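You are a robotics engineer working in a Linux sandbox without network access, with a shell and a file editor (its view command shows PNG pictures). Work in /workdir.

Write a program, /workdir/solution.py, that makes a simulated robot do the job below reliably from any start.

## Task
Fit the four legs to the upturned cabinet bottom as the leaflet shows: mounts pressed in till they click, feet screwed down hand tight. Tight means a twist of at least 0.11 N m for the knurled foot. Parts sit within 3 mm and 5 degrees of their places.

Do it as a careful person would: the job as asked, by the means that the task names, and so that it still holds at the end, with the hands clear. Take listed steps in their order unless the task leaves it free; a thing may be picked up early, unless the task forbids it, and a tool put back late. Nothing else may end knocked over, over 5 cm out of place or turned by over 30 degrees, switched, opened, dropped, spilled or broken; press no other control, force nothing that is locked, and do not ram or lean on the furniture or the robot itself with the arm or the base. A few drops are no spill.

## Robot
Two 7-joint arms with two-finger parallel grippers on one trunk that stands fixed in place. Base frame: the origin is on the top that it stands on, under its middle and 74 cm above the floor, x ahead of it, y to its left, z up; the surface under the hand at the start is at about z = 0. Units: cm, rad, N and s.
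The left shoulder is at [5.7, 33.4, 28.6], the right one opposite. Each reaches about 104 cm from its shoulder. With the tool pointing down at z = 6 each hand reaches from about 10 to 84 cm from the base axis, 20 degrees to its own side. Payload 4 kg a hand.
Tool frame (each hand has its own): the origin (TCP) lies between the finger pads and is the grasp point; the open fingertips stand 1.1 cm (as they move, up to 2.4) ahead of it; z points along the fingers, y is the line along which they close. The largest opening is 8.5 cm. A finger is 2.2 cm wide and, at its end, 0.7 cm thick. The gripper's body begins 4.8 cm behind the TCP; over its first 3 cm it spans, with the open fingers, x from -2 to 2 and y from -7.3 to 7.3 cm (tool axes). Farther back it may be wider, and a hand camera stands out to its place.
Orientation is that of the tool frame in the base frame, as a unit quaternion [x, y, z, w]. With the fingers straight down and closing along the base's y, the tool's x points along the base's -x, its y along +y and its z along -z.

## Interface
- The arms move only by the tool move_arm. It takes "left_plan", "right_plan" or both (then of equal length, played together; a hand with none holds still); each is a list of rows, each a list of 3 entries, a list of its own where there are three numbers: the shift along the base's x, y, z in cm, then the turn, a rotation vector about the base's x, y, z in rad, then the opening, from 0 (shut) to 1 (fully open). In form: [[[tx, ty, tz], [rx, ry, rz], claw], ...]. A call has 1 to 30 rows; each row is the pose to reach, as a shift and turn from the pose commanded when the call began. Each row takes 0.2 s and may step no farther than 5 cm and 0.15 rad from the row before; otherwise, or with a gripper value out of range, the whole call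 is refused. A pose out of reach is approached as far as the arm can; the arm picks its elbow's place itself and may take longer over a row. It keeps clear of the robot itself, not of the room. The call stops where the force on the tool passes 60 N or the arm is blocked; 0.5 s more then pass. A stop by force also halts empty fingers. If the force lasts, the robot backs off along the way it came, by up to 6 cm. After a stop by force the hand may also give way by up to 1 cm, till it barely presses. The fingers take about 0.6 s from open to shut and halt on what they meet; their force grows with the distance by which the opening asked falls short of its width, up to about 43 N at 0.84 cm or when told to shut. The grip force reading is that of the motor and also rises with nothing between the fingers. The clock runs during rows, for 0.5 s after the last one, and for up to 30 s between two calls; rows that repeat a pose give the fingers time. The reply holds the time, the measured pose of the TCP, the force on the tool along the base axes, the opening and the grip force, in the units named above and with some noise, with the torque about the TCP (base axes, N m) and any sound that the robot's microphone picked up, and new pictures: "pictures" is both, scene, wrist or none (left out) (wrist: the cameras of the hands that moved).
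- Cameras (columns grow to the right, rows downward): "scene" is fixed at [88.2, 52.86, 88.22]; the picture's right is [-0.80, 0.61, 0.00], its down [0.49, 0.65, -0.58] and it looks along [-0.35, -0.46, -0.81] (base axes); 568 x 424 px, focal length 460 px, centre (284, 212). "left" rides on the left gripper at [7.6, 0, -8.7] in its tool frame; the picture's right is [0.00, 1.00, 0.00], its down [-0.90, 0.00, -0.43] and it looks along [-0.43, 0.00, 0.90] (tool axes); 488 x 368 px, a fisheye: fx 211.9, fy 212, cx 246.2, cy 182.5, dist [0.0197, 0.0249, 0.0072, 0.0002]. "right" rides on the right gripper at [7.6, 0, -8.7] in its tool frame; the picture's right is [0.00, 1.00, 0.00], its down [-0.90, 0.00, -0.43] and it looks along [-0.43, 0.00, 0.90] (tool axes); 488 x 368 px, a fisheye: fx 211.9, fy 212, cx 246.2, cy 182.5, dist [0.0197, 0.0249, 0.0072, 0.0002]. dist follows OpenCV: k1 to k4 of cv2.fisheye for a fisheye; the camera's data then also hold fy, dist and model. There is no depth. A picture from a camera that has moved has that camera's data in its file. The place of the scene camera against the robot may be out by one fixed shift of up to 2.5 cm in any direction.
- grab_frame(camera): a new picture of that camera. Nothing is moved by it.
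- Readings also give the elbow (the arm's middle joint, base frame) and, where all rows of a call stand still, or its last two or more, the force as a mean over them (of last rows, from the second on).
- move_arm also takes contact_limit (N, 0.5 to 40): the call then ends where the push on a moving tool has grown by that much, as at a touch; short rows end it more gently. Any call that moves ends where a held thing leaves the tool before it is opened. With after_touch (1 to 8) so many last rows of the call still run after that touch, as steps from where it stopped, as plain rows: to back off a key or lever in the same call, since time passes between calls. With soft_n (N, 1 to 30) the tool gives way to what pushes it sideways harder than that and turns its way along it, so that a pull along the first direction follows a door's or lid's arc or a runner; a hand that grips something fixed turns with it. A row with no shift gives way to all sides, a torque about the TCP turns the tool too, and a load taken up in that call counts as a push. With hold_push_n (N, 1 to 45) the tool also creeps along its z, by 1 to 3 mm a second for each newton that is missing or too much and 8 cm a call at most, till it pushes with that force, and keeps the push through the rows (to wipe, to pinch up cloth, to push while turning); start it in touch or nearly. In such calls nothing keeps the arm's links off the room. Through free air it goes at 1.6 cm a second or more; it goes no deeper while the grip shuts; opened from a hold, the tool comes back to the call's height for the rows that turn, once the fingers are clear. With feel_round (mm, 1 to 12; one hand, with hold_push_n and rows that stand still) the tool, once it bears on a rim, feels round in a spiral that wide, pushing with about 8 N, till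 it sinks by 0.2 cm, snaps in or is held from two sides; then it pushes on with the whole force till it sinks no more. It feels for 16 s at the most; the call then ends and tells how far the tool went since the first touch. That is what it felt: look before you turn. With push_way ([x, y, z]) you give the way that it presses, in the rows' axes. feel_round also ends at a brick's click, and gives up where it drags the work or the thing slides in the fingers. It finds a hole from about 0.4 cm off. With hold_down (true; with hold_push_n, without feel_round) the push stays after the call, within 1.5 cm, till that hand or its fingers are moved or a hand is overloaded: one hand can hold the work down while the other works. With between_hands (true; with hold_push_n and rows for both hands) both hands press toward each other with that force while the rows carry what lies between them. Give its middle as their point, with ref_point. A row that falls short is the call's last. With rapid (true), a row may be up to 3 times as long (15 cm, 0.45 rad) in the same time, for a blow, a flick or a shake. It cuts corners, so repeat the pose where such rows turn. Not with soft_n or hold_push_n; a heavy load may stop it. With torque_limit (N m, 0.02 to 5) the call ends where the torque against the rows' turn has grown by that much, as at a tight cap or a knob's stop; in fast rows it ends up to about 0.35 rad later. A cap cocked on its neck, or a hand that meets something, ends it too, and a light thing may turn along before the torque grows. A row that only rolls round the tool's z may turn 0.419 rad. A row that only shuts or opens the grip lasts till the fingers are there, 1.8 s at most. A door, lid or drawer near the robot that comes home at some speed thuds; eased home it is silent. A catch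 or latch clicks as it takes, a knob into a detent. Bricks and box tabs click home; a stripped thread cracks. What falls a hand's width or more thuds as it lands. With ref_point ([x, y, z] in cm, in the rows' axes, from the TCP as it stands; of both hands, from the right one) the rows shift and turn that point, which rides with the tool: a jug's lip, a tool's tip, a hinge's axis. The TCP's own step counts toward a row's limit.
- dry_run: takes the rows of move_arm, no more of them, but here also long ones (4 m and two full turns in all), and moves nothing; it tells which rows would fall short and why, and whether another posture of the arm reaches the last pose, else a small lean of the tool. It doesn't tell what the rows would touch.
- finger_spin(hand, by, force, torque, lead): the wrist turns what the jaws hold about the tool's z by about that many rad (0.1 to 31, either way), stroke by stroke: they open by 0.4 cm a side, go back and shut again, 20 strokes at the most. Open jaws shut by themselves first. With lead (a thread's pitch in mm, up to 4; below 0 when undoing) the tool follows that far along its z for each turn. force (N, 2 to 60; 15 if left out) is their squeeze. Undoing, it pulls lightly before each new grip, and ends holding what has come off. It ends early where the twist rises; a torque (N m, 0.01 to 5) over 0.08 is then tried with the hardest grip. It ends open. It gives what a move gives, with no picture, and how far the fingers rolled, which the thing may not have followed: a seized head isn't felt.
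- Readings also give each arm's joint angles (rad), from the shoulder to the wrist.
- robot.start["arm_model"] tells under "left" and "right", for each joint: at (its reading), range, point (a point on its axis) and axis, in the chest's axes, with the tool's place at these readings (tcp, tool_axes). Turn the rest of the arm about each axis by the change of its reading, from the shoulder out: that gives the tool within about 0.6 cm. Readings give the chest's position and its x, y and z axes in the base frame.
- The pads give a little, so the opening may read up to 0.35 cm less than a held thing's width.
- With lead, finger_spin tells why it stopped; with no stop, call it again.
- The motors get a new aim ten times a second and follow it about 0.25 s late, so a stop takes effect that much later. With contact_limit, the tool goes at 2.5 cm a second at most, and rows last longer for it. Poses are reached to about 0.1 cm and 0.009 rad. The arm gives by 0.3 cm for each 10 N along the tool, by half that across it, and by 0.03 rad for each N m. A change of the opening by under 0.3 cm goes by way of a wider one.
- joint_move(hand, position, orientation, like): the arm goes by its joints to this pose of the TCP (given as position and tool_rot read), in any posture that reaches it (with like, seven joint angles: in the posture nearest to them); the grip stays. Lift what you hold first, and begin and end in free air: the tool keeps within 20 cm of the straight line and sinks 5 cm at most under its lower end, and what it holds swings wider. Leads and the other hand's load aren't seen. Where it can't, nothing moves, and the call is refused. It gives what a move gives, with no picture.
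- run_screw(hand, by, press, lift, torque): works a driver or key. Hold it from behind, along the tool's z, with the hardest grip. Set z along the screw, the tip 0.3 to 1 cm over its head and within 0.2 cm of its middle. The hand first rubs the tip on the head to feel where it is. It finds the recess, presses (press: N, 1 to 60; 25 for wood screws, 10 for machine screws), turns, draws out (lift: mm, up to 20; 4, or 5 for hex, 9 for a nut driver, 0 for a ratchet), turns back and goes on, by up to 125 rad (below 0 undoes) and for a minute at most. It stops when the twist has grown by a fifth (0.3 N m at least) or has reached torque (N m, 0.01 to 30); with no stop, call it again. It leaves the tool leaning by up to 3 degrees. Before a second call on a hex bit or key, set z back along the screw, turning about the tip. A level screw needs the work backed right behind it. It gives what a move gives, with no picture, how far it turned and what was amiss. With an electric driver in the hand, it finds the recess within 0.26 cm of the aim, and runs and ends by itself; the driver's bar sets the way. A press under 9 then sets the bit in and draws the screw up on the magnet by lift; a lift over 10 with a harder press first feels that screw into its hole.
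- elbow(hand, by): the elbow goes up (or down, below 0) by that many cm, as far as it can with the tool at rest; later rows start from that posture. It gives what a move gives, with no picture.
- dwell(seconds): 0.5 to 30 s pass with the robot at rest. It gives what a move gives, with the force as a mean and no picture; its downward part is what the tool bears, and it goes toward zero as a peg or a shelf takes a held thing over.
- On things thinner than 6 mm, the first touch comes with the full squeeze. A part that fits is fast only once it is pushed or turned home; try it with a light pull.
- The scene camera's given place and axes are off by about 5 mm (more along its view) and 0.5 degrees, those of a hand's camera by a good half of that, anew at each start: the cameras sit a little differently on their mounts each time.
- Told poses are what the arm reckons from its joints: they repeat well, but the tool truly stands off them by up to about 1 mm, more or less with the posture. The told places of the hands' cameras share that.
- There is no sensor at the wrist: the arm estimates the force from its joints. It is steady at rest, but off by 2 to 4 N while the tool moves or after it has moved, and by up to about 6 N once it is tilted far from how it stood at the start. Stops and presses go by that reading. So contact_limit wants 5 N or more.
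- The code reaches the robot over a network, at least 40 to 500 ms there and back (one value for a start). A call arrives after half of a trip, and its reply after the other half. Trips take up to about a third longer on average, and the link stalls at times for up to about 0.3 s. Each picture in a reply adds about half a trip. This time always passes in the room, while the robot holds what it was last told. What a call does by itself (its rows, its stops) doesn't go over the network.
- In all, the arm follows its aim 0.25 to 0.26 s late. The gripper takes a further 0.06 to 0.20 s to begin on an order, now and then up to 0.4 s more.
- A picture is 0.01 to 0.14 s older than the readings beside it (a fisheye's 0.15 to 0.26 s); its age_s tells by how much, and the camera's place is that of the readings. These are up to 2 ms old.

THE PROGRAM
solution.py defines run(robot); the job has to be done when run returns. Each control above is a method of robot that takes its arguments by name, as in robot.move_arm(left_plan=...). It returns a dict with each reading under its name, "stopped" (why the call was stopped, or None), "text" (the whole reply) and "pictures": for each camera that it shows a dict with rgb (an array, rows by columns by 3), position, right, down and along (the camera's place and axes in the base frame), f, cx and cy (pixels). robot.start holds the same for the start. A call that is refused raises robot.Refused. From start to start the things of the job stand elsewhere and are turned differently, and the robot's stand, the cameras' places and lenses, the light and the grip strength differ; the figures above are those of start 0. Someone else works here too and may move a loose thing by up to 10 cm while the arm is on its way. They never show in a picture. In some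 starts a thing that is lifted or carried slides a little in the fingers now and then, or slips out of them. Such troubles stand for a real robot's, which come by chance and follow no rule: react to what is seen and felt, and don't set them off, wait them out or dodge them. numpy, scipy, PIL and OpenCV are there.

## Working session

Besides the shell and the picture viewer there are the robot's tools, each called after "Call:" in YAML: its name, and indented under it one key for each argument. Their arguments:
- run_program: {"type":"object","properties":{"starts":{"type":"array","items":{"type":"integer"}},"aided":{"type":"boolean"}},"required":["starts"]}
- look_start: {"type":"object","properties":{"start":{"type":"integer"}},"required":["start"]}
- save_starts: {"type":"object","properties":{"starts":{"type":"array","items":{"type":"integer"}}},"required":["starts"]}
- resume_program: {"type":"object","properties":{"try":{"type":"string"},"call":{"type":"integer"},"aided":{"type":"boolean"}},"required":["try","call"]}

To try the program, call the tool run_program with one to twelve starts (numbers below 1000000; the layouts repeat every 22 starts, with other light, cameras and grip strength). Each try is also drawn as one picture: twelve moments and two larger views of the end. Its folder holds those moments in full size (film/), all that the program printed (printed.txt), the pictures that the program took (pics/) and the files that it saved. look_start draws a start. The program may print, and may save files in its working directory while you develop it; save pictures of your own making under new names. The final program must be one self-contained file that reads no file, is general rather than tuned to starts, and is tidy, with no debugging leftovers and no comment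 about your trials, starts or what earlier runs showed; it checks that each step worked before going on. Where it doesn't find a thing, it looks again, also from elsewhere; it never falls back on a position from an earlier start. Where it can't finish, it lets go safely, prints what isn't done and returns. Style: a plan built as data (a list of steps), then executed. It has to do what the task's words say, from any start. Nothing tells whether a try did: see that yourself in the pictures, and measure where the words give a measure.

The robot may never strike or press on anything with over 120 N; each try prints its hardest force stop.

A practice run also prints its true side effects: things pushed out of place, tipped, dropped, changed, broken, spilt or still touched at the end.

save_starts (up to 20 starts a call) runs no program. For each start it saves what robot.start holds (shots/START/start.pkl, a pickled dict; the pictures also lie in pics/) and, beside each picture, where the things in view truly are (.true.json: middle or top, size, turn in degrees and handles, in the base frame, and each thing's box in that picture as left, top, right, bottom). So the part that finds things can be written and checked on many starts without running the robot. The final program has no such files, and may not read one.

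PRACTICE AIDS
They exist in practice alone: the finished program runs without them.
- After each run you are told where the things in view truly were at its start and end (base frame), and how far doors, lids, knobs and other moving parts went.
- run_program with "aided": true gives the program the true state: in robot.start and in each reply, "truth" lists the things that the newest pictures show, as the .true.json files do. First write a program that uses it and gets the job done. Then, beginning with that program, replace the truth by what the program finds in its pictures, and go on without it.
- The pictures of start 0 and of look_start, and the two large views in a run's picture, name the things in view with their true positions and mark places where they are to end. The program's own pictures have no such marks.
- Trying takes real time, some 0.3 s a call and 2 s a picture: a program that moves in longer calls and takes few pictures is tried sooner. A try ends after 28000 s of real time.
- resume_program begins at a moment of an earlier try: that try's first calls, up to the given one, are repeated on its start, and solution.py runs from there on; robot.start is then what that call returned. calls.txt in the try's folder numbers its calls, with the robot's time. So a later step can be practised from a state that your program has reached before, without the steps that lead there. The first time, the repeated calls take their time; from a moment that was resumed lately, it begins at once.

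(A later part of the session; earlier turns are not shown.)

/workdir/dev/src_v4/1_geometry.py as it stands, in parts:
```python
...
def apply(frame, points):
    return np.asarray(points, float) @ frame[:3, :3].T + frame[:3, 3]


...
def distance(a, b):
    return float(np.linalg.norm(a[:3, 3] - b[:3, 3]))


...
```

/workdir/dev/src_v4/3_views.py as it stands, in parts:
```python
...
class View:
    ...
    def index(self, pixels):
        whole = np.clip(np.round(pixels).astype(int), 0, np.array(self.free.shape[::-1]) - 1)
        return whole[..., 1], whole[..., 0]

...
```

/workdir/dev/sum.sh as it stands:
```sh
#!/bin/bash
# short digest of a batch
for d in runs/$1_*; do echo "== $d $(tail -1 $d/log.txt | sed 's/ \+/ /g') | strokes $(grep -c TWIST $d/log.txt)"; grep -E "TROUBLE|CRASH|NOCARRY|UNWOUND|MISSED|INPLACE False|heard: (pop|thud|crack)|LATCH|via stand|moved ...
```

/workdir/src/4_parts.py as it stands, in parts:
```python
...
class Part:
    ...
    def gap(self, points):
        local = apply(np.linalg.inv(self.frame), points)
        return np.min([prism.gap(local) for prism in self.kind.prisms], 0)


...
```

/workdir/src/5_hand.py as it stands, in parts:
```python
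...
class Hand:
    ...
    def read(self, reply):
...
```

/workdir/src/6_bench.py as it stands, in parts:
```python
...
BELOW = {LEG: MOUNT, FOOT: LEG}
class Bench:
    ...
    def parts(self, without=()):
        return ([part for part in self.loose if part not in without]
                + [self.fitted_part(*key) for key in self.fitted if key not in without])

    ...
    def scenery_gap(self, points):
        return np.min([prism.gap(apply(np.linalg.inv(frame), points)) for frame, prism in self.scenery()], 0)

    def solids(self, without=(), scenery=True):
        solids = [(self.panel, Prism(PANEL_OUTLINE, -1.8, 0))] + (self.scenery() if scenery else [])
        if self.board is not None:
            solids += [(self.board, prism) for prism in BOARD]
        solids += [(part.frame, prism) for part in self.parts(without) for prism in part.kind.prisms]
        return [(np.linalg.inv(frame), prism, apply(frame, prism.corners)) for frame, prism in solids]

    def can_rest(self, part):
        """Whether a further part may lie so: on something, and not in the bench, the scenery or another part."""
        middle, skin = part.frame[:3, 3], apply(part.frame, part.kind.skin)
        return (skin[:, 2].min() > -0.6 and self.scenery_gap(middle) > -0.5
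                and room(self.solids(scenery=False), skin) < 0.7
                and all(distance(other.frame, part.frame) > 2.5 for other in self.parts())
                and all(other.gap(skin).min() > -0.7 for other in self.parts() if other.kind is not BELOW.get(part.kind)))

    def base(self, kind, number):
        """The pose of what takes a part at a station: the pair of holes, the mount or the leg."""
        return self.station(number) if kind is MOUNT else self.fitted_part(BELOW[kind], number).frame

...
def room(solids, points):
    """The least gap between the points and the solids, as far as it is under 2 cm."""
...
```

```bash
cd /workdir && pkill -f t17; python - <<'E'
def sub(path, old, new):
    s = open(path).read()
    assert s.count(old) == 1, (path, old, s.count(old))
    open(path, 'w').write(s.replace(old, new))
B = 'src/6_bench.py'
s = open(B).read()
i, j = s.index('    def can_rest('), s.index('    def base(self')
open(B, 'w').write(s[:i] + '''    def can_rest(self, part):
        """Whether a further part may lie so: on something, and not in the bench, the scenery or another part."""
        middle, skin = part.frame[:3, 3], apply(part.frame, part.kind.skin)
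        cores = apply(part.frame, [prism.corners.mean(0) for prism in part.kind.prisms])
        rivals = [other for other in self.parts() if other.kind is not BELOW.get(part.kind)]
        return (skin[:, 2].min() > -0.6 and self.scenery_gap(middle) > -0.5
                and room(self.solids(scenery=False), skin) < 0.7
                and all(distance(other.frame, part.frame) > 2.5 for other in self.parts())
                and all(other.gap(skin).min() > -0.7 and other.gap(cores).min() > 0 for other in rivals))

''' + s[j:])
E
./mk.sh; export OMP_NUM_THREADS=1 OPENBLAS_NUM_THREADS=1
N=5 nohup timeout 500 python dev/t17.py runs/024_start229 runs/024_start233 runs/024_start232 > /tmp/a.txt 2>&1 &
N=3 nohup timeout 500 python dev/t17.py runs/024_start225 runs/020_start112 runs/020_start113 runs/020_start106 runs/020_start1 runs/020_start4 > /tmp/b.txt 2>&1 &
sleep 300; cut -c1-260 /tmp/a.txt /tmp/b.txt
```

```text
1602 solution.py
024_start229 STOCK 1 24 t 23 found 12 spots 13 [[31.0, -48.0], [15.0, 45.0], [51.0, -48.0], [75.0, 40.0]] []
024_start233 STOCK 1 24 t 25 found 12 spots 14 [[30.0, -48.0], [51.0, -48.0], [17.0, -46.0], [15.0, 44.0]] [('weak', 'leg', array([72.2,  4.6,  4.3]), np.float64(0.58))]
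024_start233 closer 25 28 t 1 found 1 spots 0 [] []
024_start233 STOCK 49 64 t 19 found 8 spots 13 [[30.0, -48.0], [51.0, -48.0], [47.0, -48.0], [17.0, -46.0]] []
024_start233 STOCK 105 120 t 16 found 0 spots 17 [[30.0, -48.0], [51.0, -48.0], [47.0, -48.0], [17.0, -46.0]] [('MISSING', 'knurled foot', [43.8, 9.2, 11.1], 0)]
024_start233 STOCK 127 142 t 17 found 0 spots 18 [[30.0, -48.0], [50.0, -48.0], [17.0, -46.0], [62.0, 6.0]] [('MISSING', 'knurled foot', [43.9, 9.2, 11.1], 0)]
024_start232 STOCK 1 24 t 24 found 12 spots 15 [[30.0, -53.0], [50.0, -53.0], [19.0, -49.0], [14.0, 40.0]] []
024_start232 closer 30 33 t 1 found 1 spots 0 [] []
024_start232 STOCK 51 66 t 19 found 8 spots 14 [[31.0, -53.0], [19.0, -50.0], [51.0, -53.0], [14.0, 40.0]] []
024_start232 STOCK 105 120 t 19 found 1 spots 18 [[31.0, -53.0], [19.0, -49.0], [62.0, 1.0], [15.0, 40.0]] []
024_start232 closer 123 126 t 1 found 1 spots 0 [] []
024_start225 STOCK 1 24 t 26 found 12 spots 16 [[18.0, -50.0], [15.0, 39.0], [52.0, -47.0], [67.0, -40.0]] []
024_start225 STOCK 55 70 t 24 found 3 spots 19 [[18.0, -50.0], [15.0, 39.0], [62.0, -21.0], [62.0, 7.0]] []
024_start225 closer 71 74 t 1 found 1 spots 0 [] []
020_start112 STOCK 1 24 t 25 found 12 spots 14 [[49.0, -48.0], [18.0, -45.0], [15.0, 44.0], [31.0, -48.0]] []
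020_start112 STOCK 33 48 t 23 found 10 spots 14 [[31.0, -48.0], [49.0, -48.0], [15.0, 44.0], [18.0, -45.0]] []
020_start112 STOCK 61 76 t 21 found 7 spots 16 [[48.0, -48.0], [15.0, 44.0], [17.0, -45.0], [51.0, -48.0]] []
020_start113 STOCK 1 24 t 27 found 12 spots 18 [[18.0, -45.0], [15.0, 44.0], [15.0, -45.0], [76.0, 5.0]] []
020_start113 closer 30 33 t 6 found 1 spots 1 [[61.0, -10.0]] []
020_start113 closer 61 64 t 1 found 1 spots 0 [] []
020_start106 STOCK 1 24 t 29 found 12 spots 17 [[12.0, -46.0], [10.0, 44.0], [60.0, -42.0], [38.0, 43.0]] []
020_start106 closer 47 50 t 1 found 1 spots 0 [] []
020_start106 closer 53 56 t 1 found 1 spots 0 [] []
020_start1 STOCK 1 24 t 33 found 12 spots 21 [[15.0, 44.0], [18.0, -46.0], [49.0, -39.0], [63.0, -39.0]] []
020_start4 STOCK 1 24 t 28 found 12 spots 18 [[18.0, -40.0], [15.0, 49.0], [51.0, -43.0], [65.0, -37.0]] []
020_start4 STOCK 33 48 t 24 found 10 spots 18 [[18.0, -39.0], [15.0, 49.0], [15.0, -39.0], [65.0, -37.0]] []
```

Call:
run_program:
  starts: [225,229,237,239,232,233,11,112,22,301,302,303]
  aided: true

```text
start 225: the program ran to its end; ended at 2006 s after 728 calls; force stops 0; side effects: none; picture: runs/028_start225/film.png
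truly, at the start (base frame, cm): cabinet leg middle [52.9, 30.7, 5.2], turned 73.0 degrees; cabinet leg middle [31.4, 24.9, 4.3], turned 166.0 degrees; cabinet leg middle [72.1, 29.4, 4.3], turned -9.0 degrees; cabinet leg middle [69.1, 23.0, 5.2], turned -8.0 degrees; leg mount middle [71.9, -12.2, 2.0], turned 88.0 degrees; leg mount middle [68.8, -43.4, 2.7], turned 145.0 degrees; leg mount middle [50.9, -32.0, 3.1], turned 180.0 degrees; leg mount middle [49.4, -48.8, 2.9], turned 9.0 degrees; knurled foot middle [31.7, -46.1, 2.0], turned -53.0 degrees; knurled foot middle [30.9, -33.1, 2.0], turned -145.0 degrees; knurled foot middle [41.6, 23.9, 3.0], turned -129.0 degrees; knurled foot middle [55.8, 21.9, 2.9], turned -113.0 degrees; leg leaflet middle [23.7, -4.7, 13.3], turned 89.0 degrees; cabinet bottom panel middle [53.0, -7.0, 1.8], turned 90.0 degrees; leg job board middle [53.5, -7.0, 1.9], turned 90.0 degrees
truly, at the end (base frame, cm): cabinet leg middle [43.8, 4.2, 7.5], turned -2.0 degrees; cabinet leg middle [43.8, -18.2, 7.5], turned 88.0 degrees; cabinet leg middle [62.2, 4.2, 7.5], turned -2.0 degrees; cabinet leg middle [62.2, -18.2, 7.5], turned -92.0 degrees; leg mount middle [62.2, -18.2, 3.5], turned 90.0 degrees; leg mount middle [43.8, 4.2, 3.5], turned 90.0 degrees; leg mount middle [62.2, 4.2, 3.5], turned 90.0 degrees; leg mount middle [43.8, -18.2, 3.5], turned -90.0 degrees; knurled foot middle [43.8, -18.2, 11.2], turned 1.0 degrees; knurled foot middle [62.2, -18.2, 11.1], turned -87.0 degrees; knurled foot middle [43.8, 4.2, 11.1], turned 139.0 degrees; knurled foot middle [62.2, 4.2, 11.1], turned -132.0 degrees; crew t-shirt middle [41.9, -66.7, 4.6], its own corners (two of the hem, then the upper outer ends) [[28.6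, -67.1, 0.6], [42.7, -65.2, 0.5], [32.4, -76.9, 0.8], [33.9, -61.2, 0.5]], the middle of its top edge [55.2, -69.9, 1.3], 14% lying open; washing tray middle [28.0, -68.5, 2.5], turned 90.0 degrees; crew t-shirt middle [14.1, -70.3, 4.6], its own corners (two of the hem, then the upper outer ends) [[27.3, -70.0, 0.6], [13.3, -71.8, 0.5], [23.6, -60.1, 0.8], [22.1, -75.9, 0.5]], the middle of its top edge [0.8, -67.1, 1.3], 14% lying open
press in mount 3: the fingers missed the mount
Foot 1 is down and bore a twist of 0.16 N m.
Foot 2 is down and bore a twist of 0.25 N m.
Foot 3 is down and bore a twist of 0.16 N m.
Foot 4 is down and bore a twist of 0.17 N m.
All four legs are fitted.

start 229: the program ran to its end; ended at 1840 s after 704 calls; force stops 0; side effects: none; picture: runs/028_start229/film.png
truly, at the start (base frame, cm): cabinet leg middle [47.2, 37.6, 5.2], turned 169.0 degrees; cabinet leg middle [61.1, 27.9, 5.2], turned -90.0 degrees; cabinet leg middle [70.3, 38.4, 5.2], turned 39.0 degrees; cabinet leg middle [61.4, 38.9, 5.2], turned -71.0 degrees; leg mount middle [65.1, -25.3, 3.0], turned -30.0 degrees; leg mount middle [67.0, -44.6, 2.9], turned -32.0 degrees; leg mount middle [71.9, -9.2, 2.0], turned -89.0 degrees; leg mount middle [50.9, -36.5, 3.1], turned 180.0 degrees; knurled foot middle [46.6, -43.9, 2.9], turned 12.0 degrees; knurled foot middle [33.4, -34.5, 2.0], turned 130.0 degrees; knurled foot middle [33.8, 23.5, 2.0], turned -94.0 degrees; knurled foot middle [37.0, 34.2, 2.9], turned -21.0 degrees; leg leaflet middle [21.0, -6.3, 13.3], turned 96.0 degrees; cabinet bottom panel middle [53.0, -2.0, 1.8], turned 90.0 degrees; leg job board middle [53.5, -2.0, 1.9], turned 90.0 degrees
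truly, at the end (base frame, cm): cabinet leg middle [43.8, -13.2, 7.5], turned 87.0 degrees; cabinet leg middle [62.2, -13.2, 7.5], turned -93.0 degrees; cabinet leg middle [43.8, 9.2, 7.5], turned -3.0 degrees; cabinet leg middle [62.2, 9.2, 7.5], turned -93.0 degrees; leg mount middle [62.2, 9.2, 3.5], turned -90.0 degrees; leg mount middle [43.8, 9.2, 3.5], turned -90.0 degrees; leg mount middle [62.2, -13.2, 3.5], turned -90.0 degrees; leg mount middle [43.8, -13.2, 3.5], turned 90.0 degrees; knurled foot middle [62.2, -13.2, 11.1], turned -16.0 degrees; knurled foot middle [43.8, -13.2, 11.1], turned 159.0 degrees; knurled foot middle [62.2, 9.2, 11.1], turned -106.0 degrees; knurled foot middle [43.8, 9.2, 11.1], turned -53.0 degrees; crew t-shirt middle [41.9, -61.7, 4.6], its own corners (two of the hem, then the upper outer ends) [[28.6, -62.1, 0.6], [42.7, -60.2, 0.5], [32.4, -71.9, 0.8], [33.9, -56.2, 0.5]], the middle of its top edge [55.2, -64.9, 1.3], 14% lying open; washing tray middle [28.0, -63.5, 2.5], turned 90.0 degrees; crew t-shirt middle [14.1, -65.3, 4.6], its own corners (two of the hem, then the upper outer ends) [[27.4, -64.9, 0.6], [13.3, -66.8, 0.5], [23.6, -55.1, 0.8], [22.1, -70.8, 0.5]], the middle of its top edge [0.8, -62.1, 1.3], 14% lying open
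put in leg 3: the leg slipped out of the left hand
Foot 1 is down and bore a twist of 0.18 N m.
Foot 2 is down and bore a twist of 0.18 N m.
Foot 3 is down and bore a twist of 0.18 N m.
Foot 4 is down and bore a twist of 0.17 N m.
All four legs are fitted.

start 237: the program ran to its end; ended at 1662 s after 710 calls; force stops 0; side effects: none; picture: runs/028_start237/film.png
truly, at the start (base frame, cm): cabinet leg middle [29.5, 26.0, 4.3], turned -96.0 degrees; cabinet leg middle [64.3, 21.6, 5.2], turned -176.0 degrees; cabinet leg middle [48.5, 27.8, 5.2], turned 83.0 degrees; cabinet leg middle [45.3, 40.7, 5.2], turned -54.0 degrees; leg mount middle [46.8, -28.0, 3.1], turned 105.0 degrees; leg mount middle [67.3, -32.5, 2.0], turned 77.0 degrees; leg mount middle [58.1, -43.1, 2.9], turned -56.0 degrees; leg mount middle [45.9, -36.5, 3.1], turned 180.0 degrees; knurled foot middle [27.7, -28.8, 2.0], turned -71.0 degrees; knurled foot middle [35.9, -43.6, 2.9], turned -163.0 degrees; knurled foot middle [36.6, 20.9, 3.0], turned 86.0 degrees; knurled foot middle [57.4, 39.8, 2.9], turned 150.0 degrees; cabinet bottom panel middle [48.0, -2.0, 1.8], turned 90.0 degrees; leg job board middle [48.5, -2.0, 1.9], turned 90.0 degrees; leg leaflet middle [18.8, -0.1, 13.3], turned 88.0 degrees
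truly, at the end (base frame, cm): cabinet leg middle [38.5, -13.4, 7.5], turned 176.0 degrees; cabinet leg middle [56.9, -13.7, 7.5], turned -93.0 degrees; cabinet leg middle [57.2, 8.7, 7.5], turned 87.0 degrees; cabinet leg middle [38.8, 9.0, 7.5], turned -92.0 degrees; leg mount middle [56.9, -13.7, 3.5], turned 89.0 degrees; leg mount middle [57.2, 8.7, 3.5], turned 89.0 degrees; leg mount middle [38.8, 9.0, 3.5], turned -90.0 degrees; leg mount middle [38.5, -13.4, 3.5], turned 89.0 degrees; knurled foot middle [56.9, -13.7, 11.1], turned -28.0 degrees; knurled foot middle [38.5, -13.4, 11.1], turned -149.0 degrees; knurled foot middle [57.2, 8.7, 11.1], turned 14.0 degrees; knurled foot middle [38.8, 9.0, 11.1], turned 124.0 degrees; crew t-shirt middle [36.9, -61.7, 4.6], its own corners (two of the hem, then the upper outer ends) [[23.6, -62.1, 0.6], [37.7, -60.2, 0.5], [27.4, -71.9, 0.8], [28.9, -56.2, 0.5]], the middle of its top edge [50.2, -64.9, 1.3], 14% lying open; washing tray middle [23.0, -63.5, 2.5], turned 90.0 degrees
Foot 1 is down and bore a twist of 0.16 N m.
Foot 2 is down and bore a twist of 0.19 N m.
Foot 3 is down and bore a twist of 0.16 N m.
Foot 4 is down and bore a twist of 0.15 N m.
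All four legs are fitted.

start 239: the program ran to its end; ended at 1811 s after 762 calls; force stops 0; side effects: none; picture: runs/028_start239/film.png
truly, at the start (base frame, cm): cabinet leg middle [68.0, 43.3, 5.2], turned 15.0 degrees; cabinet leg middle [53.4, 42.0, 5.2], turned -85.0 degrees; cabinet leg middle [70.1, 34.4, 5.2], turned -132.0 degrees; cabinet leg middle [73.7, 19.0, 4.3], turned 141.0 degrees; leg mount middle [64.7, -40.2, 2.4], turned 142.0 degrees; leg mount middle [62.5, -27.0, 2.9], turned 165.0 degrees; leg mount middle [30.8, -32.8, 2.0], turned 134.0 degrees; leg mount middle [50.9, -31.5, 3.1], turned 180.0 degrees; knurled foot middle [67.2, -18.6, 2.9], turned 176.0 degrees; knurled foot middle [43.9, -22.3, 3.0], turned -126.0 degrees; knurled foot middle [45.2, 31.7, 2.9], turned 106.0 degrees; knurled foot middle [34.6, 29.9, 1.9], turned 74.0 degrees; cabinet bottom panel middle [53.0, 3.0, 1.8], turned 90.0 degrees; leg leaflet middle [21.0, -2.1, 13.3], turned 98.0 degrees; leg job board middle [53.5, 3.0, 1.9], turned 90.0 degrees
truly, at the end (base frame, cm): cabinet leg middle [43.8, 14.2, 7.5], turned -2.0 degrees; cabinet leg middle [43.8, -8.2, 7.5], turned 178.0 degrees; cabinet leg middle [62.2, 14.2, 7.5], turned 177.0 degrees; cabinet leg middle [62.2, -8.2, 7.5], turned 88.0 degrees; leg mount middle [43.8, 14.2, 3.5], turned 90.0 degrees; leg mount middle [62.2, -8.2, 3.5], turned 90.0 degrees; leg mount middle [43.8, -8.2, 3.5], turned 90.0 degrees; leg mount middle [62.2, 14.2, 3.5], turned 90.0 degrees; knurled foot middle [62.2, -8.2, 11.1], turned 132.0 degrees; knurled foot middle [43.8, -8.2, 11.1], turned 17.0 degrees; knurled foot middle [62.2, 14.2, 11.1], turned 156.0 degrees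; knurled foot middle [43.8, 14.2, 11.1], turned -148.0 degrees; crew t-shirt middle [41.9, -56.7, 4.6], its own corners (two of the hem, then the upper outer ends) [[28.6, -57.1, 0.6], [42.7, -55.2, 0.5], [32.4, -66.9, 0.8], [33.9, -51.2, 0.5]], the middle of its top edge [55.2, -59.9, 1.3], 14% lying open; washing tray middle [28.0, -58.5, 2.5], turned 90.0 degrees; crew t-shirt middle [14.1, -60.3, 4.6], its own corners (two of the hem, then the upper outer ends) [[27.3, -60.0, 0.6], [13.3, -61.8, 0.5], [23.6, -50.1, 0.8], [22.1, -65.9, 0.5]], the middle of its top edge [0.8, -57.1, 1.3], 14% lying open
Foot 1 is down and bore a twist of 0.18 N m.
Foot 2 is down and bore a twist of 0.18 N m.
screw on foot 3: the foot slipped out of the right hand
Foot 3 is down and bore a twist of 0.17 N m.
Foot 4 is down and bore a twist of 0.18 N m.
All four legs are fitted.

start 232: the program ran to its end; ended at 1490 s after 787 calls; force stops 0; side effects: none; picture: runs/028_start232/film.png
truly, at the start (base frame, cm): cabinet leg middle [63.2, 31.8, 5.2], turned -51.0 degrees; cabinet leg middle [43.1, 35.7, 5.2], turned -20.0 degrees; cabinet leg middle [37.6, 30.6, 5.2], turned 103.0 degrees; cabinet leg middle [69.3, 16.4, 5.2], turned 99.0 degrees; leg mount middle [31.5, -37.6, 2.0], turned 96.0 degrees; leg mount middle [70.2, -44.4, 2.4], turned 53.0 degrees; leg mount middle [73.5, -33.2, 2.4], turned 84.0 degrees; leg mount middle [54.4, -32.0, 3.1], turned 106.0 degrees; knurled foot middle [45.7, -39.1, 2.9], turned -162.0 degrees; knurled foot middle [60.3, -45.7, 2.9], turned 16.0 degrees; knurled foot middle [35.0, 22.1, 2.0], turned 8.0 degrees; knurled foot middle [53.3, 31.2, 2.9], turned 90.0 degrees; cabinet bottom panel middle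 [53.0, -7.0, 1.8], turned 90.0 degrees; leg job board middle [53.5, -7.0, 1.9], turned 90.0 degrees; leg leaflet middle [22.2, -6.2, 13.3], turned 92.0 degrees
truly, at the end (base frame, cm): cabinet leg middle [63.2, 31.8, 5.2], turned -51.0 degrees; cabinet leg middle [43.1, 35.7, 5.2], turned -20.0 degrees; cabinet leg middle [37.6, 30.6, 5.2], turned 103.0 degrees; cabinet leg middle [53.2, 1.2, 7.0], turned -46.0 degrees; leg mount middle [43.8, -18.2, 3.5], turned 90.0 degrees; leg mount middle [43.8, 4.2, 3.5], turned 90.0 degrees; leg mount middle [62.2, 4.2, 3.5], turned 90.0 degrees; leg mount middle [62.2, -18.2, 3.5], turned 90.0 degrees; knurled foot middle [45.7, -39.1, 2.9], turned -162.0 degrees; knurled foot middle [60.3, -45.7, 2.9], turned 16.0 degrees; knurled foot middle [35.0, 22.1, 2.0], turned 8.0 degrees; knurled foot middle [53.3, 31.2, 2.9], turned 90.0 degrees; crew t-shirt middle [41.9, -66.7, 4.6], its own corners (two of the hem, then the upper outer ends) [[28.6, -67.1, 0.6], [42.7, -65.2, 0.5], [32.4, -76.9, 0.8], [33.9, -61.2, 0.5]], the middle of its top edge [55.2, -69.9, 1.3], 14% lying open; washing tray middle [28.0, -68.5, 2.5], turned 90.0 degrees; crew t-shirt middle [14.1, -70.3, 4.6], its own corners (two of the hem, then the upper outer ends) [[27.3, -70.0, 0.6], [13.3, -71.8, 0.5], [23.6, -60.1, 0.8], [22.1, -75.9, 0.5]], the middle of its top edge [0.8, -67.1, 1.3], 14% lying open
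put in leg 1: the leg does not sit well in the hand
put in leg 1: the leg does not sit well in the hand
put in leg 1: the leg does not sit well in the hand
put in leg 1: the leg does not sit well in the hand
put in leg 1: the leg does not sit well in the hand
put in leg 1: the leg does not sit well in the hand
put in leg 1: the leg does not sit well in the hand
Not done: put in leg 1; put in leg 2; put in leg 3; put in leg 4; screw on foot 1; screw on foot 2; screw on foot 3; screw on foot 4; take the hands away

start 233: the program ran to its end; ended at 1949 s after 840 calls; force stops 0; side effects: none; picture: runs/028_start233/film.png
truly, at the start (base frame, cm): cabinet leg middle [44.4, 39.3, 5.2], turned 59.0 degrees; cabinet leg middle [72.3, 4.6, 4.3], turned 105.0 degrees; cabinet leg middle [69.3, 28.2, 5.2], turned 52.0 degrees; cabinet leg middle [62.9, 39.7, 5.2], turned -118.0 degrees; leg mount middle [62.7, -27.0, 3.1], turned 180.0 degrees; leg mount middle [70.3, -39.2, 2.4], turned 23.0 degrees; leg mount middle [50.9, -27.0, 3.1], turned -180.0 degrees; leg mount middle [54.6, -34.8, 3.0], turned -24.0 degrees; knurled foot middle [43.3, -43.3, 2.9], turned -60.0 degrees; knurled foot middle [30.7, -37.2, 2.0], turned -66.0 degrees; knurled foot middle [50.4, 21.4, 2.9], turned 92.0 degrees; knurled foot middle [34.6, 33.3, 1.9], turned -132.0 degrees; cabinet bottom panel middle [53.0, -2.0, 1.8], turned 90.0 degrees; leg job board middle [53.5, -2.0, 1.9], turned 90.0 degrees; leg leaflet middle [21.3, -4.2, 13.3], turned 89.0 degrees
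truly, at the end (base frame, cm): cabinet leg middle [43.8, -13.2, 7.5], turned -2.0 degrees; cabinet leg middle [62.2, -13.2, 7.5], turned -2.0 degrees; cabinet leg middle [62.2, 9.2, 7.5], turned -2.0 degrees; cabinet leg middle [43.8, 9.2, 7.5], turned 178.0 degrees; leg mount middle [62.2, -13.2, 3.5], turned 90.0 degrees; leg mount middle [43.8, 9.2, 3.5], turned 90.0 degrees; leg mount middle [62.2, 9.2, 3.5], turned 90.0 degrees; leg mount middle [43.8, -13.2, 3.5], turned -90.0 degrees; knurled foot middle [62.2, -13.2, 11.1], turned -82.0 degrees; knurled foot middle [43.8, -13.2, 11.1], turned 140.0 degrees; knurled foot middle [62.2, 9.2, 11.1], turned 73.0 degrees; knurled foot middle [43.8, 9.2, 11.1], turned -142.0 degrees; crew t-shirt middle [41.9, -61.7, 4.6], its own corners (two of the hem, then the upper outer ends) [[28.6, -62.1, 0.6], [42.7, -60.2, 0.5], [32.4, -71.9, 0.8], [33.9, -56.2, 0.5]], the middle of its top edge [55.2, -64.9, 1.3], 14% lying open; washing tray middle [28.0, -63.5, 2.5], turned 90.0 degrees; crew t-shirt middle [14.1, -65.3, 4.6], its own corners (two of the hem, then the upper outer ends) [[27.4, -64.9, 0.6], [13.3, -66.8, 0.5], [23.6, -55.1, 0.8], [22.1, -70.8, 0.5]], the middle of its top edge [0.8, -62.1, 1.3], 14% lying open
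Foot 1 is down and bore a twist of 0.17 N m.
Foot 2 is down and bore a twist of 0.22 N m.
screw on foot 3: the foot is no longer where it was
screw on foot 3: the foot slipped out of the right hand
screw on foot 3: the foot slipped out of the right hand
Foot 3 is down and bore a twist of 0.15 N m.
Foot 4 is down and bore a twist of 0.20 N m.
All four legs are fitted.

start 11: the program ran to its end; ended at 2239 s after 948 calls; force stops 0; side effects: none; picture: runs/028_start11/film.png
truly, at the start (base frame, cm): cabinet leg middle [45.8, 31.5, 5.2], turned -16.0 degrees; cabinet leg middle [59.8, 46.3, 5.2], turned 108.0 degrees; cabinet leg middle [69.7, 33.6, 5.2], turned -81.0 degrees; cabinet leg middle [58.6, 40.4, 5.2], turned 128.0 degrees; leg mount middle [67.6, -38.3, 2.9], turned -9.0 degrees; leg mount middle [63.2, -22.7, 3.1], turned -87.0 degrees; leg mount middle [50.9, -22.0, 3.1], turned 180.0 degrees; leg mount middle [71.3, -20.2, 2.4], turned 70.0 degrees; knurled foot middle [36.6, -25.9, 2.9], turned -39.0 degrees; knurled foot middle [34.5, -37.0, 2.0], turned -12.0 degrees; knurled foot middle [34.2, 30.5, 2.0], turned 42.0 degrees; knurled foot middle [45.0, 44.7, 2.9], turned -14.0 degrees; leg leaflet middle [23.1, 1.1, 13.3], turned 94.0 degrees; cabinet bottom panel middle [53.0, 3.0, 1.8], turned 90.0 degrees; leg job board middle [53.5, 3.0, 1.9], turned 90.0 degrees
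truly, at the end (base frame, cm): cabinet leg middle [62.2, 14.2, 7.5], turned -3.0 degrees; cabinet leg middle [43.8, 14.2, 7.5], turned 88.0 degrees; cabinet leg middle [62.2, -8.2, 7.5], turned 179.0 degrees; cabinet leg middle [43.8, -8.2, 7.5], turned 88.0 degrees; leg mount middle [43.8, 14.2, 3.5], turned -89.0 degrees; leg mount middle [62.2, -8.2, 3.5], turned -90.0 degrees; leg mount middle [43.8, -8.2, 3.5], turned 90.0 degrees; leg mount middle [62.2, 14.2, 3.5], turned 90.0 degrees; knurled foot middle [62.2, -8.2, 11.1], turned -78.0 degrees; knurled foot middle [43.8, -8.2, 11.1], turned -62.0 degrees; knurled foot middle [62.2, 14.2, 11.1], turned -8.0 degrees; knurled foot middle [43.8, 14.2, 11.1], turned -62.0 degrees; crew t-shirt middle [41.9, -56.7, 4.6], its own corners (two of the hem, then the upper outer ends) [[28.6, -57.1, 0.6], [42.7, -55.2, 0.5], [32.4, -66.9, 0.8], [33.9, -51.2, 0.5]], the middle of its top edge [55.2, -59.9, 1.3], 14% lying open; washing tray middle [28.0, -58.5, 2.5], turned 90.0 degrees; crew t-shirt middle [14.1, -60.3, 4.6], its own corners (two of the hem, then the upper outer ends) [[27.3, -60.0, 0.6], [13.3, -61.8, 0.5], [23.6, -50.1, 0.8], [22.1, -65.9, 0.5]], the middle of its top edge [0.8, -57.1, 1.3], 14% lying open
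put in leg 4: the leg slipped out of the left hand
screw on foot 1: the foot slipped out of the right hand
Foot 1 is down and bore a twist of 0.19 N m.
Foot 2 is down and bore a twist of 0.17 N m.
screw on foot 3: the foot slipped out of the right hand
Foot 3 is down and bore a twist of 0.16 N m.
Foot 4 is down and bore a twist of 0.18 N m.
All four legs are fitted.

start 112: the program ran to its end; ended at 393 s after 256 calls; force stops 0; side effects: none; picture: runs/028_start112/film.png
truly, at the start (base frame, cm): cabinet leg middle [68.9, 19.8, 5.2], turned -109.0 degrees; cabinet leg middle [68.5, 34.6, 5.2], turned 92.0 degrees; cabinet leg middle [28.4, 31.8, 1.6], turned 80.0 degrees; cabinet leg middle [42.5, 39.3, 5.2], turned 150.0 degrees; leg mount middle [71.3, -11.0, 2.0], turned -89.0 degrees; leg mount middle [66.2, -36.7, 3.1], turned -54.0 degrees; leg mount middle [50.9, -27.0, 3.1], turned 180.0 degrees; leg mount middle [48.8, -35.8, 3.1], turned -70.0 degrees; knurled foot middle [40.5, -27.0, 3.1], turned 90.0 degrees; knurled foot middle [37.1, -36.6, 3.0], turned -152.0 degrees; knurled foot middle [58.6, 31.7, 2.9], turned -83.0 degrees; knurled foot middle [46.8, 28.0, 3.0], turned 33.0 degrees; leg leaflet middle [24.7, -3.7, 13.3], turned 90.0 degrees; cabinet bottom panel middle [53.0, -2.0, 1.8], turned 90.0 degrees; leg job board middle [53.5, -2.0, 1.9], turned 90.0 degrees
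truly, at the end (base frame, cm): cabinet leg middle [62.1, -13.2, 7.5], turned -90.0 degrees; cabinet leg middle [62.2, 9.1, 7.5], turned 90.0 degrees; cabinet leg middle [52.7, -10.1, 4.4], turned 0.0 degrees; cabinet leg middle [42.5, 39.3, 5.2], turned 150.0 degrees; leg mount middle [62.1, -13.2, 3.5], turned -90.0 degrees; leg mount middle [43.8, 9.2, 3.5], turned -90.0 degrees; leg mount middle [62.2, 9.2, 3.5], turned 90.0 degrees; leg mount middle [43.7, -13.2, 3.5], turned -90.0 degrees; knurled foot middle [40.5, -27.0, 3.1], turned 90.0 degrees; knurled foot middle [37.1, -36.6, 3.0], turned -152.0 degrees; knurled foot middle [58.6, 31.7, 2.9], turned -83.0 degrees; knurled foot middle [46.8, 28.0, 3.0], turned 32.0 degrees; cabinet bottom panel middle [52.9, -2.0, 1.8], turned 90.0 degrees; leg job board middle [53.5, -2.0, 1.9], turned 90.0 degrees; crew t-shirt middle [41.9, -61.7, 4.6], its own corners (two of the hem, then the upper outer ends) [[28.6, -62.1, 0.6], [42.7, -60.2, 0.5], [32.4, -71.9, 0.8], [33.9, -56.2, 0.5]], the middle of its top edge [55.2, -64.9, 1.3], 14% lying open; leg leaflet middle [24.7, -3.7, 13.3], turned 90.0 degrees
put in leg 3: the left hand has no clear way
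put in leg 3: the left hand has no clear way
put in leg 3: the left hand has no clear way
put in leg 3: the left hand has no clear way
put in leg 3: the left hand has no clear way
put in leg 3: the left hand has no clear way
put in leg 3: the left hand has no clear way
let go: the left hand has no clear way
Not done: put in leg 3; put in leg 4; screw on foot 1; screw on foot 2; screw on foot 3; screw on foot 4; take the hands away

start 22: the program ran to its end; ended at 1905 s after 730 calls; force stops 0; side effects: none; picture: runs/028_start22/film.png
truly, at the start (base frame, cm): cabinet leg middle [37.4, 31.0, 5.2], turned 36.0 degrees; cabinet leg middle [63.3, 30.7, 5.2], turned 87.0 degrees; cabinet leg middle [68.6, 23.7, 5.2], turned 92.0 degrees; cabinet leg middle [47.0, 46.4, 5.2], turned 87.0 degrees; leg mount middle [71.0, -23.2, 2.0], turned -90.0 degrees; leg mount middle [69.9, -33.5, 2.9], turned 85.0 degrees; leg mount middle [54.1, -27.4, 2.8], turned -12.0 degrees; leg mount middle [51.4, -37.9, 2.9], turned 0.0 degrees; knurled foot middle [40.5, -22.0, 3.1], turned 90.0 degrees; knurled foot middle [33.9, -26.8, 2.0], turned 0.0 degrees; knurled foot middle [51.0, 38.9, 2.9], turned -39.0 degrees; knurled foot middle [36.7, 41.5, 2.9], turned -62.0 degrees; cabinet bottom panel middle [53.0, 3.0, 1.8], turned 90.0 degrees; leg job board middle [53.5, 3.0, 1.9], turned 90.0 degrees; leg leaflet middle [20.5, 4.2, 13.3], turned 89.0 degrees
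truly, at the end (base frame, cm): cabinet leg middle [43.8, -8.2, 7.5], turned -2.0 degrees; cabinet leg middle [62.2, 14.2, 7.5], turned 88.0 degrees; cabinet leg middle [62.2, -8.2, 7.5], turned -2.0 degrees; cabinet leg middle [43.8, 14.2, 7.5], turned -2.0 degrees; leg mount middle [62.2, -8.2, 3.5], turned -89.0 degrees; leg mount middle [43.8, 14.2, 3.5], turned 91.0 degrees; leg mount middle [62.2, 14.2, 3.5], turned -90.0 degrees; leg mount middle [43.8, -8.2, 3.5], turned -90.0 degrees; knurled foot middle [62.2, -8.2, 11.1], turned 114.0 degrees; knurled foot middle [43.8, -8.2, 11.1], turned 30.0 degrees; knurled foot middle [62.2, 14.2, 11.1], turned -52.0 degrees; knurled foot middle [43.8, 14.2, 11.1], turned -104.0 degrees; crew t-shirt middle [41.9, -56.7, 4.6], its own corners (two of the hem, then the upper outer ends) [[28.6, -57.1, 0.6], [42.7, -55.2, 0.5], [32.4, -66.9, 0.8], [33.9, -51.2, 0.5]], the middle of its top edge [55.2, -59.9, 1.3], 14% lying open; washing tray middle [28.0, -58.5, 2.5], turned 90.0 degrees; crew t-shirt middle [14.1, -60.3, 4.6], its own corners (two of the hem, then the upper outer ends) [[27.3, -60.0, 0.6], [13.3, -61.8, 0.5], [23.6, -50.1, 0.8], [22.1, -65.9, 0.5]], the middle of its top edge [0.8, -57.1, 1.3], 14% lying open
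Foot 1 is down and bore a twist of 0.17 N m.
Foot 2 is down and bore a twist of 0.19 N m.
screw on foot 3: the foot is no longer where it was
Foot 3 is down and bore a twist of 0.18 N m.
Foot 4 is down and bore a twist of 0.20 N m.
All four legs are fitted.

start 301: the program ran to its end; ended at 1590 s after 637 calls; force stops 0; side effects: none; picture: runs/028_start301/film.png
truly, at the start (base frame, cm): cabinet leg middle [38.5, 35.9, 5.2], turned 157.0 degrees; cabinet leg middle [48.4, 45.7, 5.2], turned 178.0 degrees; cabinet leg middle [72.6, 16.7, 4.3], turned -155.0 degrees; cabinet leg middle [58.2, 32.7, 5.2], turned -31.0 degrees; leg mount middle [62.7, -22.0, 3.1], turned -180.0 degrees; leg mount middle [67.9, -39.7, 2.4], turned 53.0 degrees; leg mount middle [50.9, -22.0, 3.1], turned -180.0 degrees; leg mount middle [47.7, -32.5, 3.1], turned 93.0 degrees; knurled foot middle [31.6, -31.6, 2.0], turned -32.0 degrees; knurled foot middle [34.2, -23.0, 2.0], turned 88.0 degrees; knurled foot middle [68.6, 30.9, 2.9], turned -132.0 degrees; knurled foot middle [55.3, 44.4, 2.9], turned -49.0 degrees; cabinet bottom panel middle [53.0, 3.0, 1.8], turned 90.0 degrees; leg job board middle [53.5, 3.0, 1.9], turned 90.0 degrees; leg leaflet middle [22.4, 4.8, 13.3], turned 96.0 degrees
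truly, at the end (base frame, cm): cabinet leg middle [43.8, -8.2, 7.5], turned 88.0 degrees; cabinet leg middle [43.8, 14.2, 7.5], turned 88.0 degrees; cabinet leg middle [62.2, -8.2, 7.5], turned 178.0 degrees; cabinet leg middle [62.2, 14.2, 7.5], turned -92.0 degrees; leg mount middle [62.2, -8.2, 3.5], turned 90.0 degrees; leg mount middle [43.8, 14.2, 3.5], turned 91.0 degrees; leg mount middle [62.2, 14.2, 3.5], turned 90.0 degrees; leg mount middle [43.8, -8.2, 3.5], turned 90.0 degrees; knurled foot middle [43.8, -8.2, 11.1], turned 30.0 degrees; knurled foot middle [62.2, -8.2, 11.1], turned 116.0 degrees; knurled foot middle [62.2, 14.2, 11.1], turned -175.0 degrees; knurled foot middle [43.8, 14.2, 11.1], turned -60.0 degrees; crew t-shirt middle [41.9, -56.7, 4.6], its own corners (two of the hem, then the upper outer ends) [[28.6, -57.1, 0.6], [42.7, -55.2, 0.5], [32.4, -66.9, 0.8], [33.9, -51.2, 0.5]], the middle of its top edge [55.2, -59.9, 1.3], 14% lying open; washing tray middle [28.0, -58.5, 2.5], turned 90.0 degrees; crew t-shirt middle [14.1, -60.3, 4.6], its own corners (two of the hem, then the upper outer ends) [[27.4, -59.9, 0.6], [13.3, -61.8, 0.5], [23.6, -50.1, 0.8], [22.1, -65.8, 0.5]], the middle of its top edge [0.8, -57.1, 1.3], 14% lying open
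Foot 1 is down and bore a twist of 0.18 N m.
Foot 2 is down and bore a twist of 0.17 N m.
Foot 3 is down and bore a twist of 0.17 N m.
Foot 4 is down and bore a twist of 0.18 N m.
All four legs are fitted.

start 302: the program ran to its end; ended at 3209 s after 1774 calls; force stops 0; side effects: none; picture: runs/028_start302/film.png
truly, at the start (base frame, cm): cabinet leg middle [37.2, 35.5, 5.2], turned -62.0 degrees; cabinet leg middle [69.1, 36.7, 5.2], turned 115.0 degrees; cabinet leg middle [48.0, 44.0, 5.2], turned -109.0 degrees; cabinet leg middle [52.8, 31.4, 5.2], turned -52.0 degrees; leg mount middle [60.8, -21.6, 3.1], turned 74.0 degrees; leg mount middle [70.6, -30.7, 2.4], turned -74.0 degrees; leg mount middle [50.9, -22.0, 3.1], turned 180.0 degrees; leg mount middle [49.2, -37.6, 2.9], turned -33.0 degrees; knurled foot middle [39.4, -37.3, 2.9], turned -84.0 degrees; knurled foot middle [32.1, -22.8, 2.0], turned -108.0 degrees; knurled foot middle [41.2, 27.5, 3.0], turned 88.0 degrees; knurled foot middle [57.1, 45.7, 2.9], turned -92.0 degrees; cabinet bottom panel middle [53.0, 3.0, 1.8], turned 90.0 degrees; leg job board middle [53.5, 3.0, 1.9], turned 90.0 degrees; leg leaflet middle [23.1, 5.1, 13.3], turned 91.0 degrees
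truly, at the end (base frame, cm): cabinet leg middle [-6.4, 23.4, 1.7], turned -158.0 degrees; cabinet leg middle [62.2, 14.2, 7.5], turned 91.0 degrees; cabinet leg middle [43.8, -8.2, 7.5], turned 178.0 degrees; cabinet leg middle [62.2, -8.2, 7.5], turned -91.0 degrees; leg mount middle [62.2, -8.2, 3.5], turned 90.0 degrees; leg mount middle [43.8, 14.2, 3.5], turned -90.0 degrees; leg mount middle [62.2, 14.2, 3.5], turned 90.0 degrees; leg mount middle [43.8, -8.2, 3.5], turned -90.0 degrees; knurled foot middle [39.4, -37.3, 2.9], turned -84.0 degrees; knurled foot middle [32.1, -22.8, 2.0], turned -108.0 degrees; knurled foot middle [41.1, 27.5, 3.0], turned 88.0 degrees; knurled foot middle [57.1, 45.7, 2.9], turned -92.0 degrees; crew t-shirt middle [41.9, -56.7, 4.6], its own corners (two of the hem, then the upper outer ends) [[28.6, -57.1, 0.6], [42.7, -55.2, 0.5], [32.4, -66.9, 0.8], [33.9, -51.2, 0.5]], the middle of its top edge [55.2, -59.9, 1.3], 14% lying open; washing tray middle [28.0, -58.5, 2.5], turned 90.0 degrees; crew t-shirt middle [14.1, -60.3, 4.6], its own corners (two of the hem, then the upper outer ends) [[27.3, -60.0, 0.6], [13.3, -61.8, 0.5], [23.6, -50.1, 0.8], [22.1, -65.9, 0.5]], the middle of its top edge [0.8, -57.1, 1.3], 14% lying open
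put in leg 3: the leg slipped out of the left hand
put in leg 4: no loose leg is to be seen that a hand can take
put in leg 4: no loose leg is to be seen that a hand can take
put in leg 4: no loose leg is to be seen that a hand can take
put in leg 4: no loose leg is to be seen that a hand can take
put in leg 4: no loose leg is to be seen that a hand can take
put in leg 4: no loose leg is to be seen that a hand can take
put in leg 4: no loose leg is to be seen that a hand can take
Not done: put in leg 4; screw on foot 1; screw on foot 2; screw on foot 3; screw on foot 4; take the hands away

start 303: the program ran to its end; ended at 1615 s after 702 calls; force stops 0; side effects: none; picture: runs/028_start303/film.png
truly, at the start (base frame, cm): cabinet leg middle [29.5, 26.0, 4.3], turned -96.0 degrees; cabinet leg middle [64.3, 21.6, 5.2], turned -176.0 degrees; cabinet leg middle [48.5, 27.8, 5.2], turned 83.0 degrees; cabinet leg middle [45.3, 40.7, 5.2], turned -54.0 degrees; leg mount middle [46.8, -28.0, 3.1], turned 105.0 degrees; leg mount middle [67.3, -32.5, 2.0], turned 77.0 degrees; leg mount middle [58.1, -43.1, 2.9], turned -56.0 degrees; leg mount middle [45.9, -36.5, 3.1], turned 180.0 degrees; knurled foot middle [27.7, -28.8, 2.0], turned -71.0 degrees; knurled foot middle [35.9, -43.6, 2.9], turned -163.0 degrees; knurled foot middle [36.6, 20.9, 3.0], turned 86.0 degrees; knurled foot middle [57.4, 39.8, 2.9], turned 150.0 degrees; cabinet bottom panel middle [48.0, -2.0, 1.8], turned 90.0 degrees; leg job board middle [48.5, -2.0, 1.9], turned 90.0 degrees; leg leaflet middle [18.8, -0.1, 13.3], turned 88.0 degrees; crew t-shirt middle [36.9, -61.7, 4.6], its own corners (two of the hem, then the upper outer ends) [[23.6, -62.1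, 0.6], [37.7, -60.2, 0.5], [27.4, -71.9, 0.8], [28.9, -56.2, 0.5]], the middle of its top edge [50.2, -64.9, 1.3], 14% lying open
truly, at the end (base frame, cm): cabinet leg middle [38.8, -13.2, 7.5], turned 178.0 degrees; cabinet leg middle [57.2, -13.2, 7.5], turned -92.0 degrees; cabinet leg middle [57.2, 9.2, 7.5], turned 88.0 degrees; cabinet leg middle [38.8, 9.2, 7.5], turned -92.0 degrees; leg mount middle [57.2, -13.2, 3.5], turned 90.0 degrees; leg mount middle [57.2, 9.2, 3.5], turned 90.0 degrees; leg mount middle [38.8, 9.2, 3.5], turned -90.0 degrees; leg mount middle [38.8, -13.2, 3.5], turned 90.0 degrees; knurled foot middle [57.2, -13.2, 11.1], turned -23.0 degrees; knurled foot middle [38.8, -13.2, 11.1], turned -170.0 degrees; knurled foot middle [57.2, 9.2, 11.1], turned 17.0 degrees; knurled foot middle [38.8, 9.2, 11.1], turned 110.0 degrees; crew t-shirt middle [36.9, -61.7, 4.6], its own corners (two of the hem, then the upper outer ends) [[23.6, -62.1, 0.6], [37.7, -60.2, 0.5], [27.4, -71.9, 0.8], [28.9, -56.2, 0.5]], the middle of its top edge [50.2, -64.9, 1.3], 14% lying open; washing tray middle [23.0, -63.5, 2.5], turned 90.0 degrees
Foot 1 is down and bore a twist of 0.16 N m.
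Foot 2 is down and bore a twist of 0.17 N m.
Foot 3 is down and bore a twist of 0.15 N m.
Foot 4 is down and bore a twist of 0.18 N m.
All four legs are fitted.
```

```bash
cd /workdir; bash dev/sum.sh 028 150 | cut -c1-170; python dev/t13.py 028 | cut -c1-75 | awk '{print $1,$8}' | tr '\n' ' '
```

```text
== runs/028_start11 2238.6 #948 END real 2160 cpu 190 | strokes 80
 68.4 #47 UNWOUND left [0.23, -0.016, 0.223, 1.578, 0.002, 1.581, 0.293]
 312.1 #172 NOCARRY left [-0.291, 1.131, -0.798, 0.768, 0.592, 1.491, -1.126]
 481.9 #267 TROUBLE the leg slipped out of the left hand q 0.79 v55
 651.6 #356 TROUBLE the foot slipped out of the right hand q 0.88 v77
1456.3 #672 PICK right 2 via stand foot [ 26.25 -37.94 1.98] yaw 5.3 tilt 179.0 | err [-0.05 -0.04 -0.02] yaw -0.0 tilt -1.0
1572.9 #713 TROUBLE the foot does not sit well in the hand q 0.05 v132
1593.4 #720 UNWOUND right [0.269, -0.023, 0.284, 1.583, 0.007, 1.576, 0.316]
1633.7 #731 PICK left 2 via stand foot [60.2 3.07 4.71] yaw 3.5 tilt 177.8 | err [-0.1 0.07 0.01] yaw -0.0 tilt -2.2
1652.6 #740 v136 load moved 0.61 [ 1. 1. -1.] op 2.28 q 0.80 foot [53.11 10.33 8.78] yaw -62.9 tilt 61.2 | err [ 0.11 0.03 -0.12] yaw 0.0 tilt 1.2
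== runs/028_start112  390.1 #256 END real 518 cpu 42 | strokes 0
 359.5 #209 PICK left 2 via stand leg [28.48 31.9 1.49] yaw -100.0 tilt 90.5 | err [ 0.08 0.1 -0.11] yaw -0.0 tilt 0.5
 387.0 #227 TROUBLE the left hand has no clear way q 0.90 v46
== runs/028_start22 1904.4 #730 END real 1877 cpu 74 | strokes 80
 78.0 #47 UNWOUND left [0.401, -0.026, 0.382, 1.585, 0.012, 1.576, 0.283]
 194.0 #95 v26 load moved 0.68 [ 0. 0. -0.] op 3.99 q 0.89 mount [49.84 3. 6.98] yaw -90.2 tilt 0.2 | err [-0.06 0. 0.08] yaw -0.2 tilt -0.8
 236.6 #117 v30 load moved 0.63 [ 0. -0. 0.] op 3.99 q 0.87 mount [55.71 14.26 6.92] yaw 89.2 tilt 0.8 | err [-0.09 0.06 0.12] yaw 0.2 tilt 0.8
 349.0 #173 NOCARRY left [0.244, 1.025, 0.443, 0.831, -0.475, 1.454, -0.723]
1180.4 #479 TROUBLE the foot is no longer where it was q 0.01 v71
== runs/028_start225 2005.5 #728 END real 1942 cpu 69 | strokes 90
 269.2 #128 TROUBLE the fingers missed the mount q 0.94 v31
== runs/028_start229 1839.5 #704 END real 1786 cpu 70 | strokes 80
 445.9 #217 TROUBLE the leg slipped out of the left hand q 0.84 v45
== runs/028_start232 1489.4 #787 END real 1385 cpu 162 | strokes 0
 194.2 #104 PICK right 1 via stand mount [ 73.56 -33.16 2.3 ] yaw 83.7 tilt 101.7 | err [ 0.06 0.04 -0.1 ] yaw -0.3 tilt -0.3
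 393.3 #206 NOCARRY left [0.232, 1.012, 0.464, 0.955, -0.826, 1.381, -1.218]
 468.1 #241 TROUBLE the leg does not sit well in the hand q 0.05 v51
1130.3 #595 v150 load moved 0.67 [-0. 0. 3.] op 3.29 q 0.50 leg [49.88 -7.77 9.23] yaw 93.1 tilt 0.2 | err [-0.02 0.03 0.03] yaw 3.1 tilt -0.8
1134.8 #597 TROUBLE the leg does not sit well in the hand q 0.06 v151
== runs/028_start233 1948.9 #840 END real 1886 cpu 128 | strokes 80
 242.8 #143 v36 load moved 0.69 [ 0. -0. -0.] op 4.03 q 0.88 mount [49.75 -2.04 6.99] yaw 89.7 tilt 0.4 | err [-0.05 -0.04 -0.11] yaw -0.3 tilt 0.4
1020.0 #456 TROUBLE the foot is no longer where it was q 0.01 v69
1143.0 #521 TROUBLE the foot slipped out of the right hand q 0.84 v87
1264.9 #580 PICK right 2 via stand foot [ 31.3 -31.87 1.74] yaw 0.5 tilt 176.0 | err [ 0.1 0.03 -0.26] yaw 0.0 tilt -4.0
1277.1 #587 TROUBLE the foot slipped out of the right hand q 0.93 v105
== runs/028_start237 1662.4 #710 END real 1681 cpu 48 | strokes 104
 246.1 #141 move_arm {'hold_push_n': 10, 'feel_round': 3, 'push_way': [0, 0, -1]} [38.22, -13.38, 6.49] F [0.5, -3.0, 1.4] Mz -0.13 op 4.03 ['the righ
== runs/028_start239 1810.5 #762 END real 1746 cpu 87 | strokes 80
 191.8 #111 v29 load moved 0.62 [-0. 0. -0.] op 4.0 q 0.93 mount [49.63 3.06 7.09] yaw -89.8 tilt 0.6 | err [-0.07 -0.04 0.09] yaw 0.2 tilt 0.6
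1014.2 #451 TROUBLE the foot slipped out of the right hand q 0.85 v65
1126.5 #510 PICK right 2 via stand foot [ 54.44 -26.63 2.8 ] yaw 132.3 tilt 58.9 | err [ 0.04 -0.03 -0. ] yaw -0.0 tilt -1.1
1465.5 #636 PICK left 3 via stand foot [34.53 29.91 1.67] yaw -92.6 tilt 58.4 | err [-0.07 0.01 -0.23] yaw -0.0 tilt -1.6
1510.2 #653 UNWOUND left [-0.073, -0.009, -0.047, 1.569, -0.005, 1.581, 0.319]
== runs/028_start301 1589.7 #637 END real 1606 cpu 49 | strokes 80
== runs/028_start302 3208.7 #1774 END real 2821 cpu 478 | strokes 0
 149.2 #92 v26 load moved 0.75 [ 0. 1. -0.] op 4.0 q 0.92 mount [49.75 2.86 6.91] yaw 90.2 tilt 0.7 | err [-0.05 -0.14 -0.09] yaw 0.2 tilt 0.7
 216.6 #132 v32 load moved 0.68 [ 0. -0. -0.] op 4.0 q 0.91 mount [49.75 2.87 6.97] yaw 90.0 tilt 0.2 | err [-0.15 -0.13 -0.03] yaw -0.0 tilt 0.2
 322.8 #194 v42 load moved 1.96 [ 1. -0. -0.] op 3.29 q 0.66 leg [50.73 5.15 7.93] yaw -0.4 tilt 0.5 | err [ 0.03 -0.05 0.03] yaw -0.4 tilt 0.5
 354.0 #214 TROUBLE the leg slipped out of the left hand q 0.74 v45
 787.9 #454 TROUBLE no loose leg is to be seen that a hand can take q 0.81 v113
== runs/028_start303 1614.6 #702 END real 1630 cpu 48 | strokes 103
028_start11 1.0 028_start11 -2.0 028_start11 0.0 028_start11 1.0 028_start22 0.0 028_start22 0.0 028_start22 0.0 028_start22 0.0 028_start225 0.0 028_start225 -5.0 028_start225 -8.0 028_start225 0.0 028_start229 -2.0 028_start229 -1.0 028_start229 -1.0 028_start229 -2.0 028_start233 -5.0 028_start233 1.0 028_start233 0.0 028_start233 0.0 028_start237 -5.0 028_start237 -1.0 028_start237 0.0 028_start237 -6.0 028_start239 1.0 028_start239 -1.0 028_start239 -4.0 028_start239 -4.0 028_start301 -1.0 028_start301 1.0 028_start301 -4.0 028_start301 -1.0 028_start303 -5.0 028_start303 -1.0 028_start303 -6.0 028_start303 0.0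 
```

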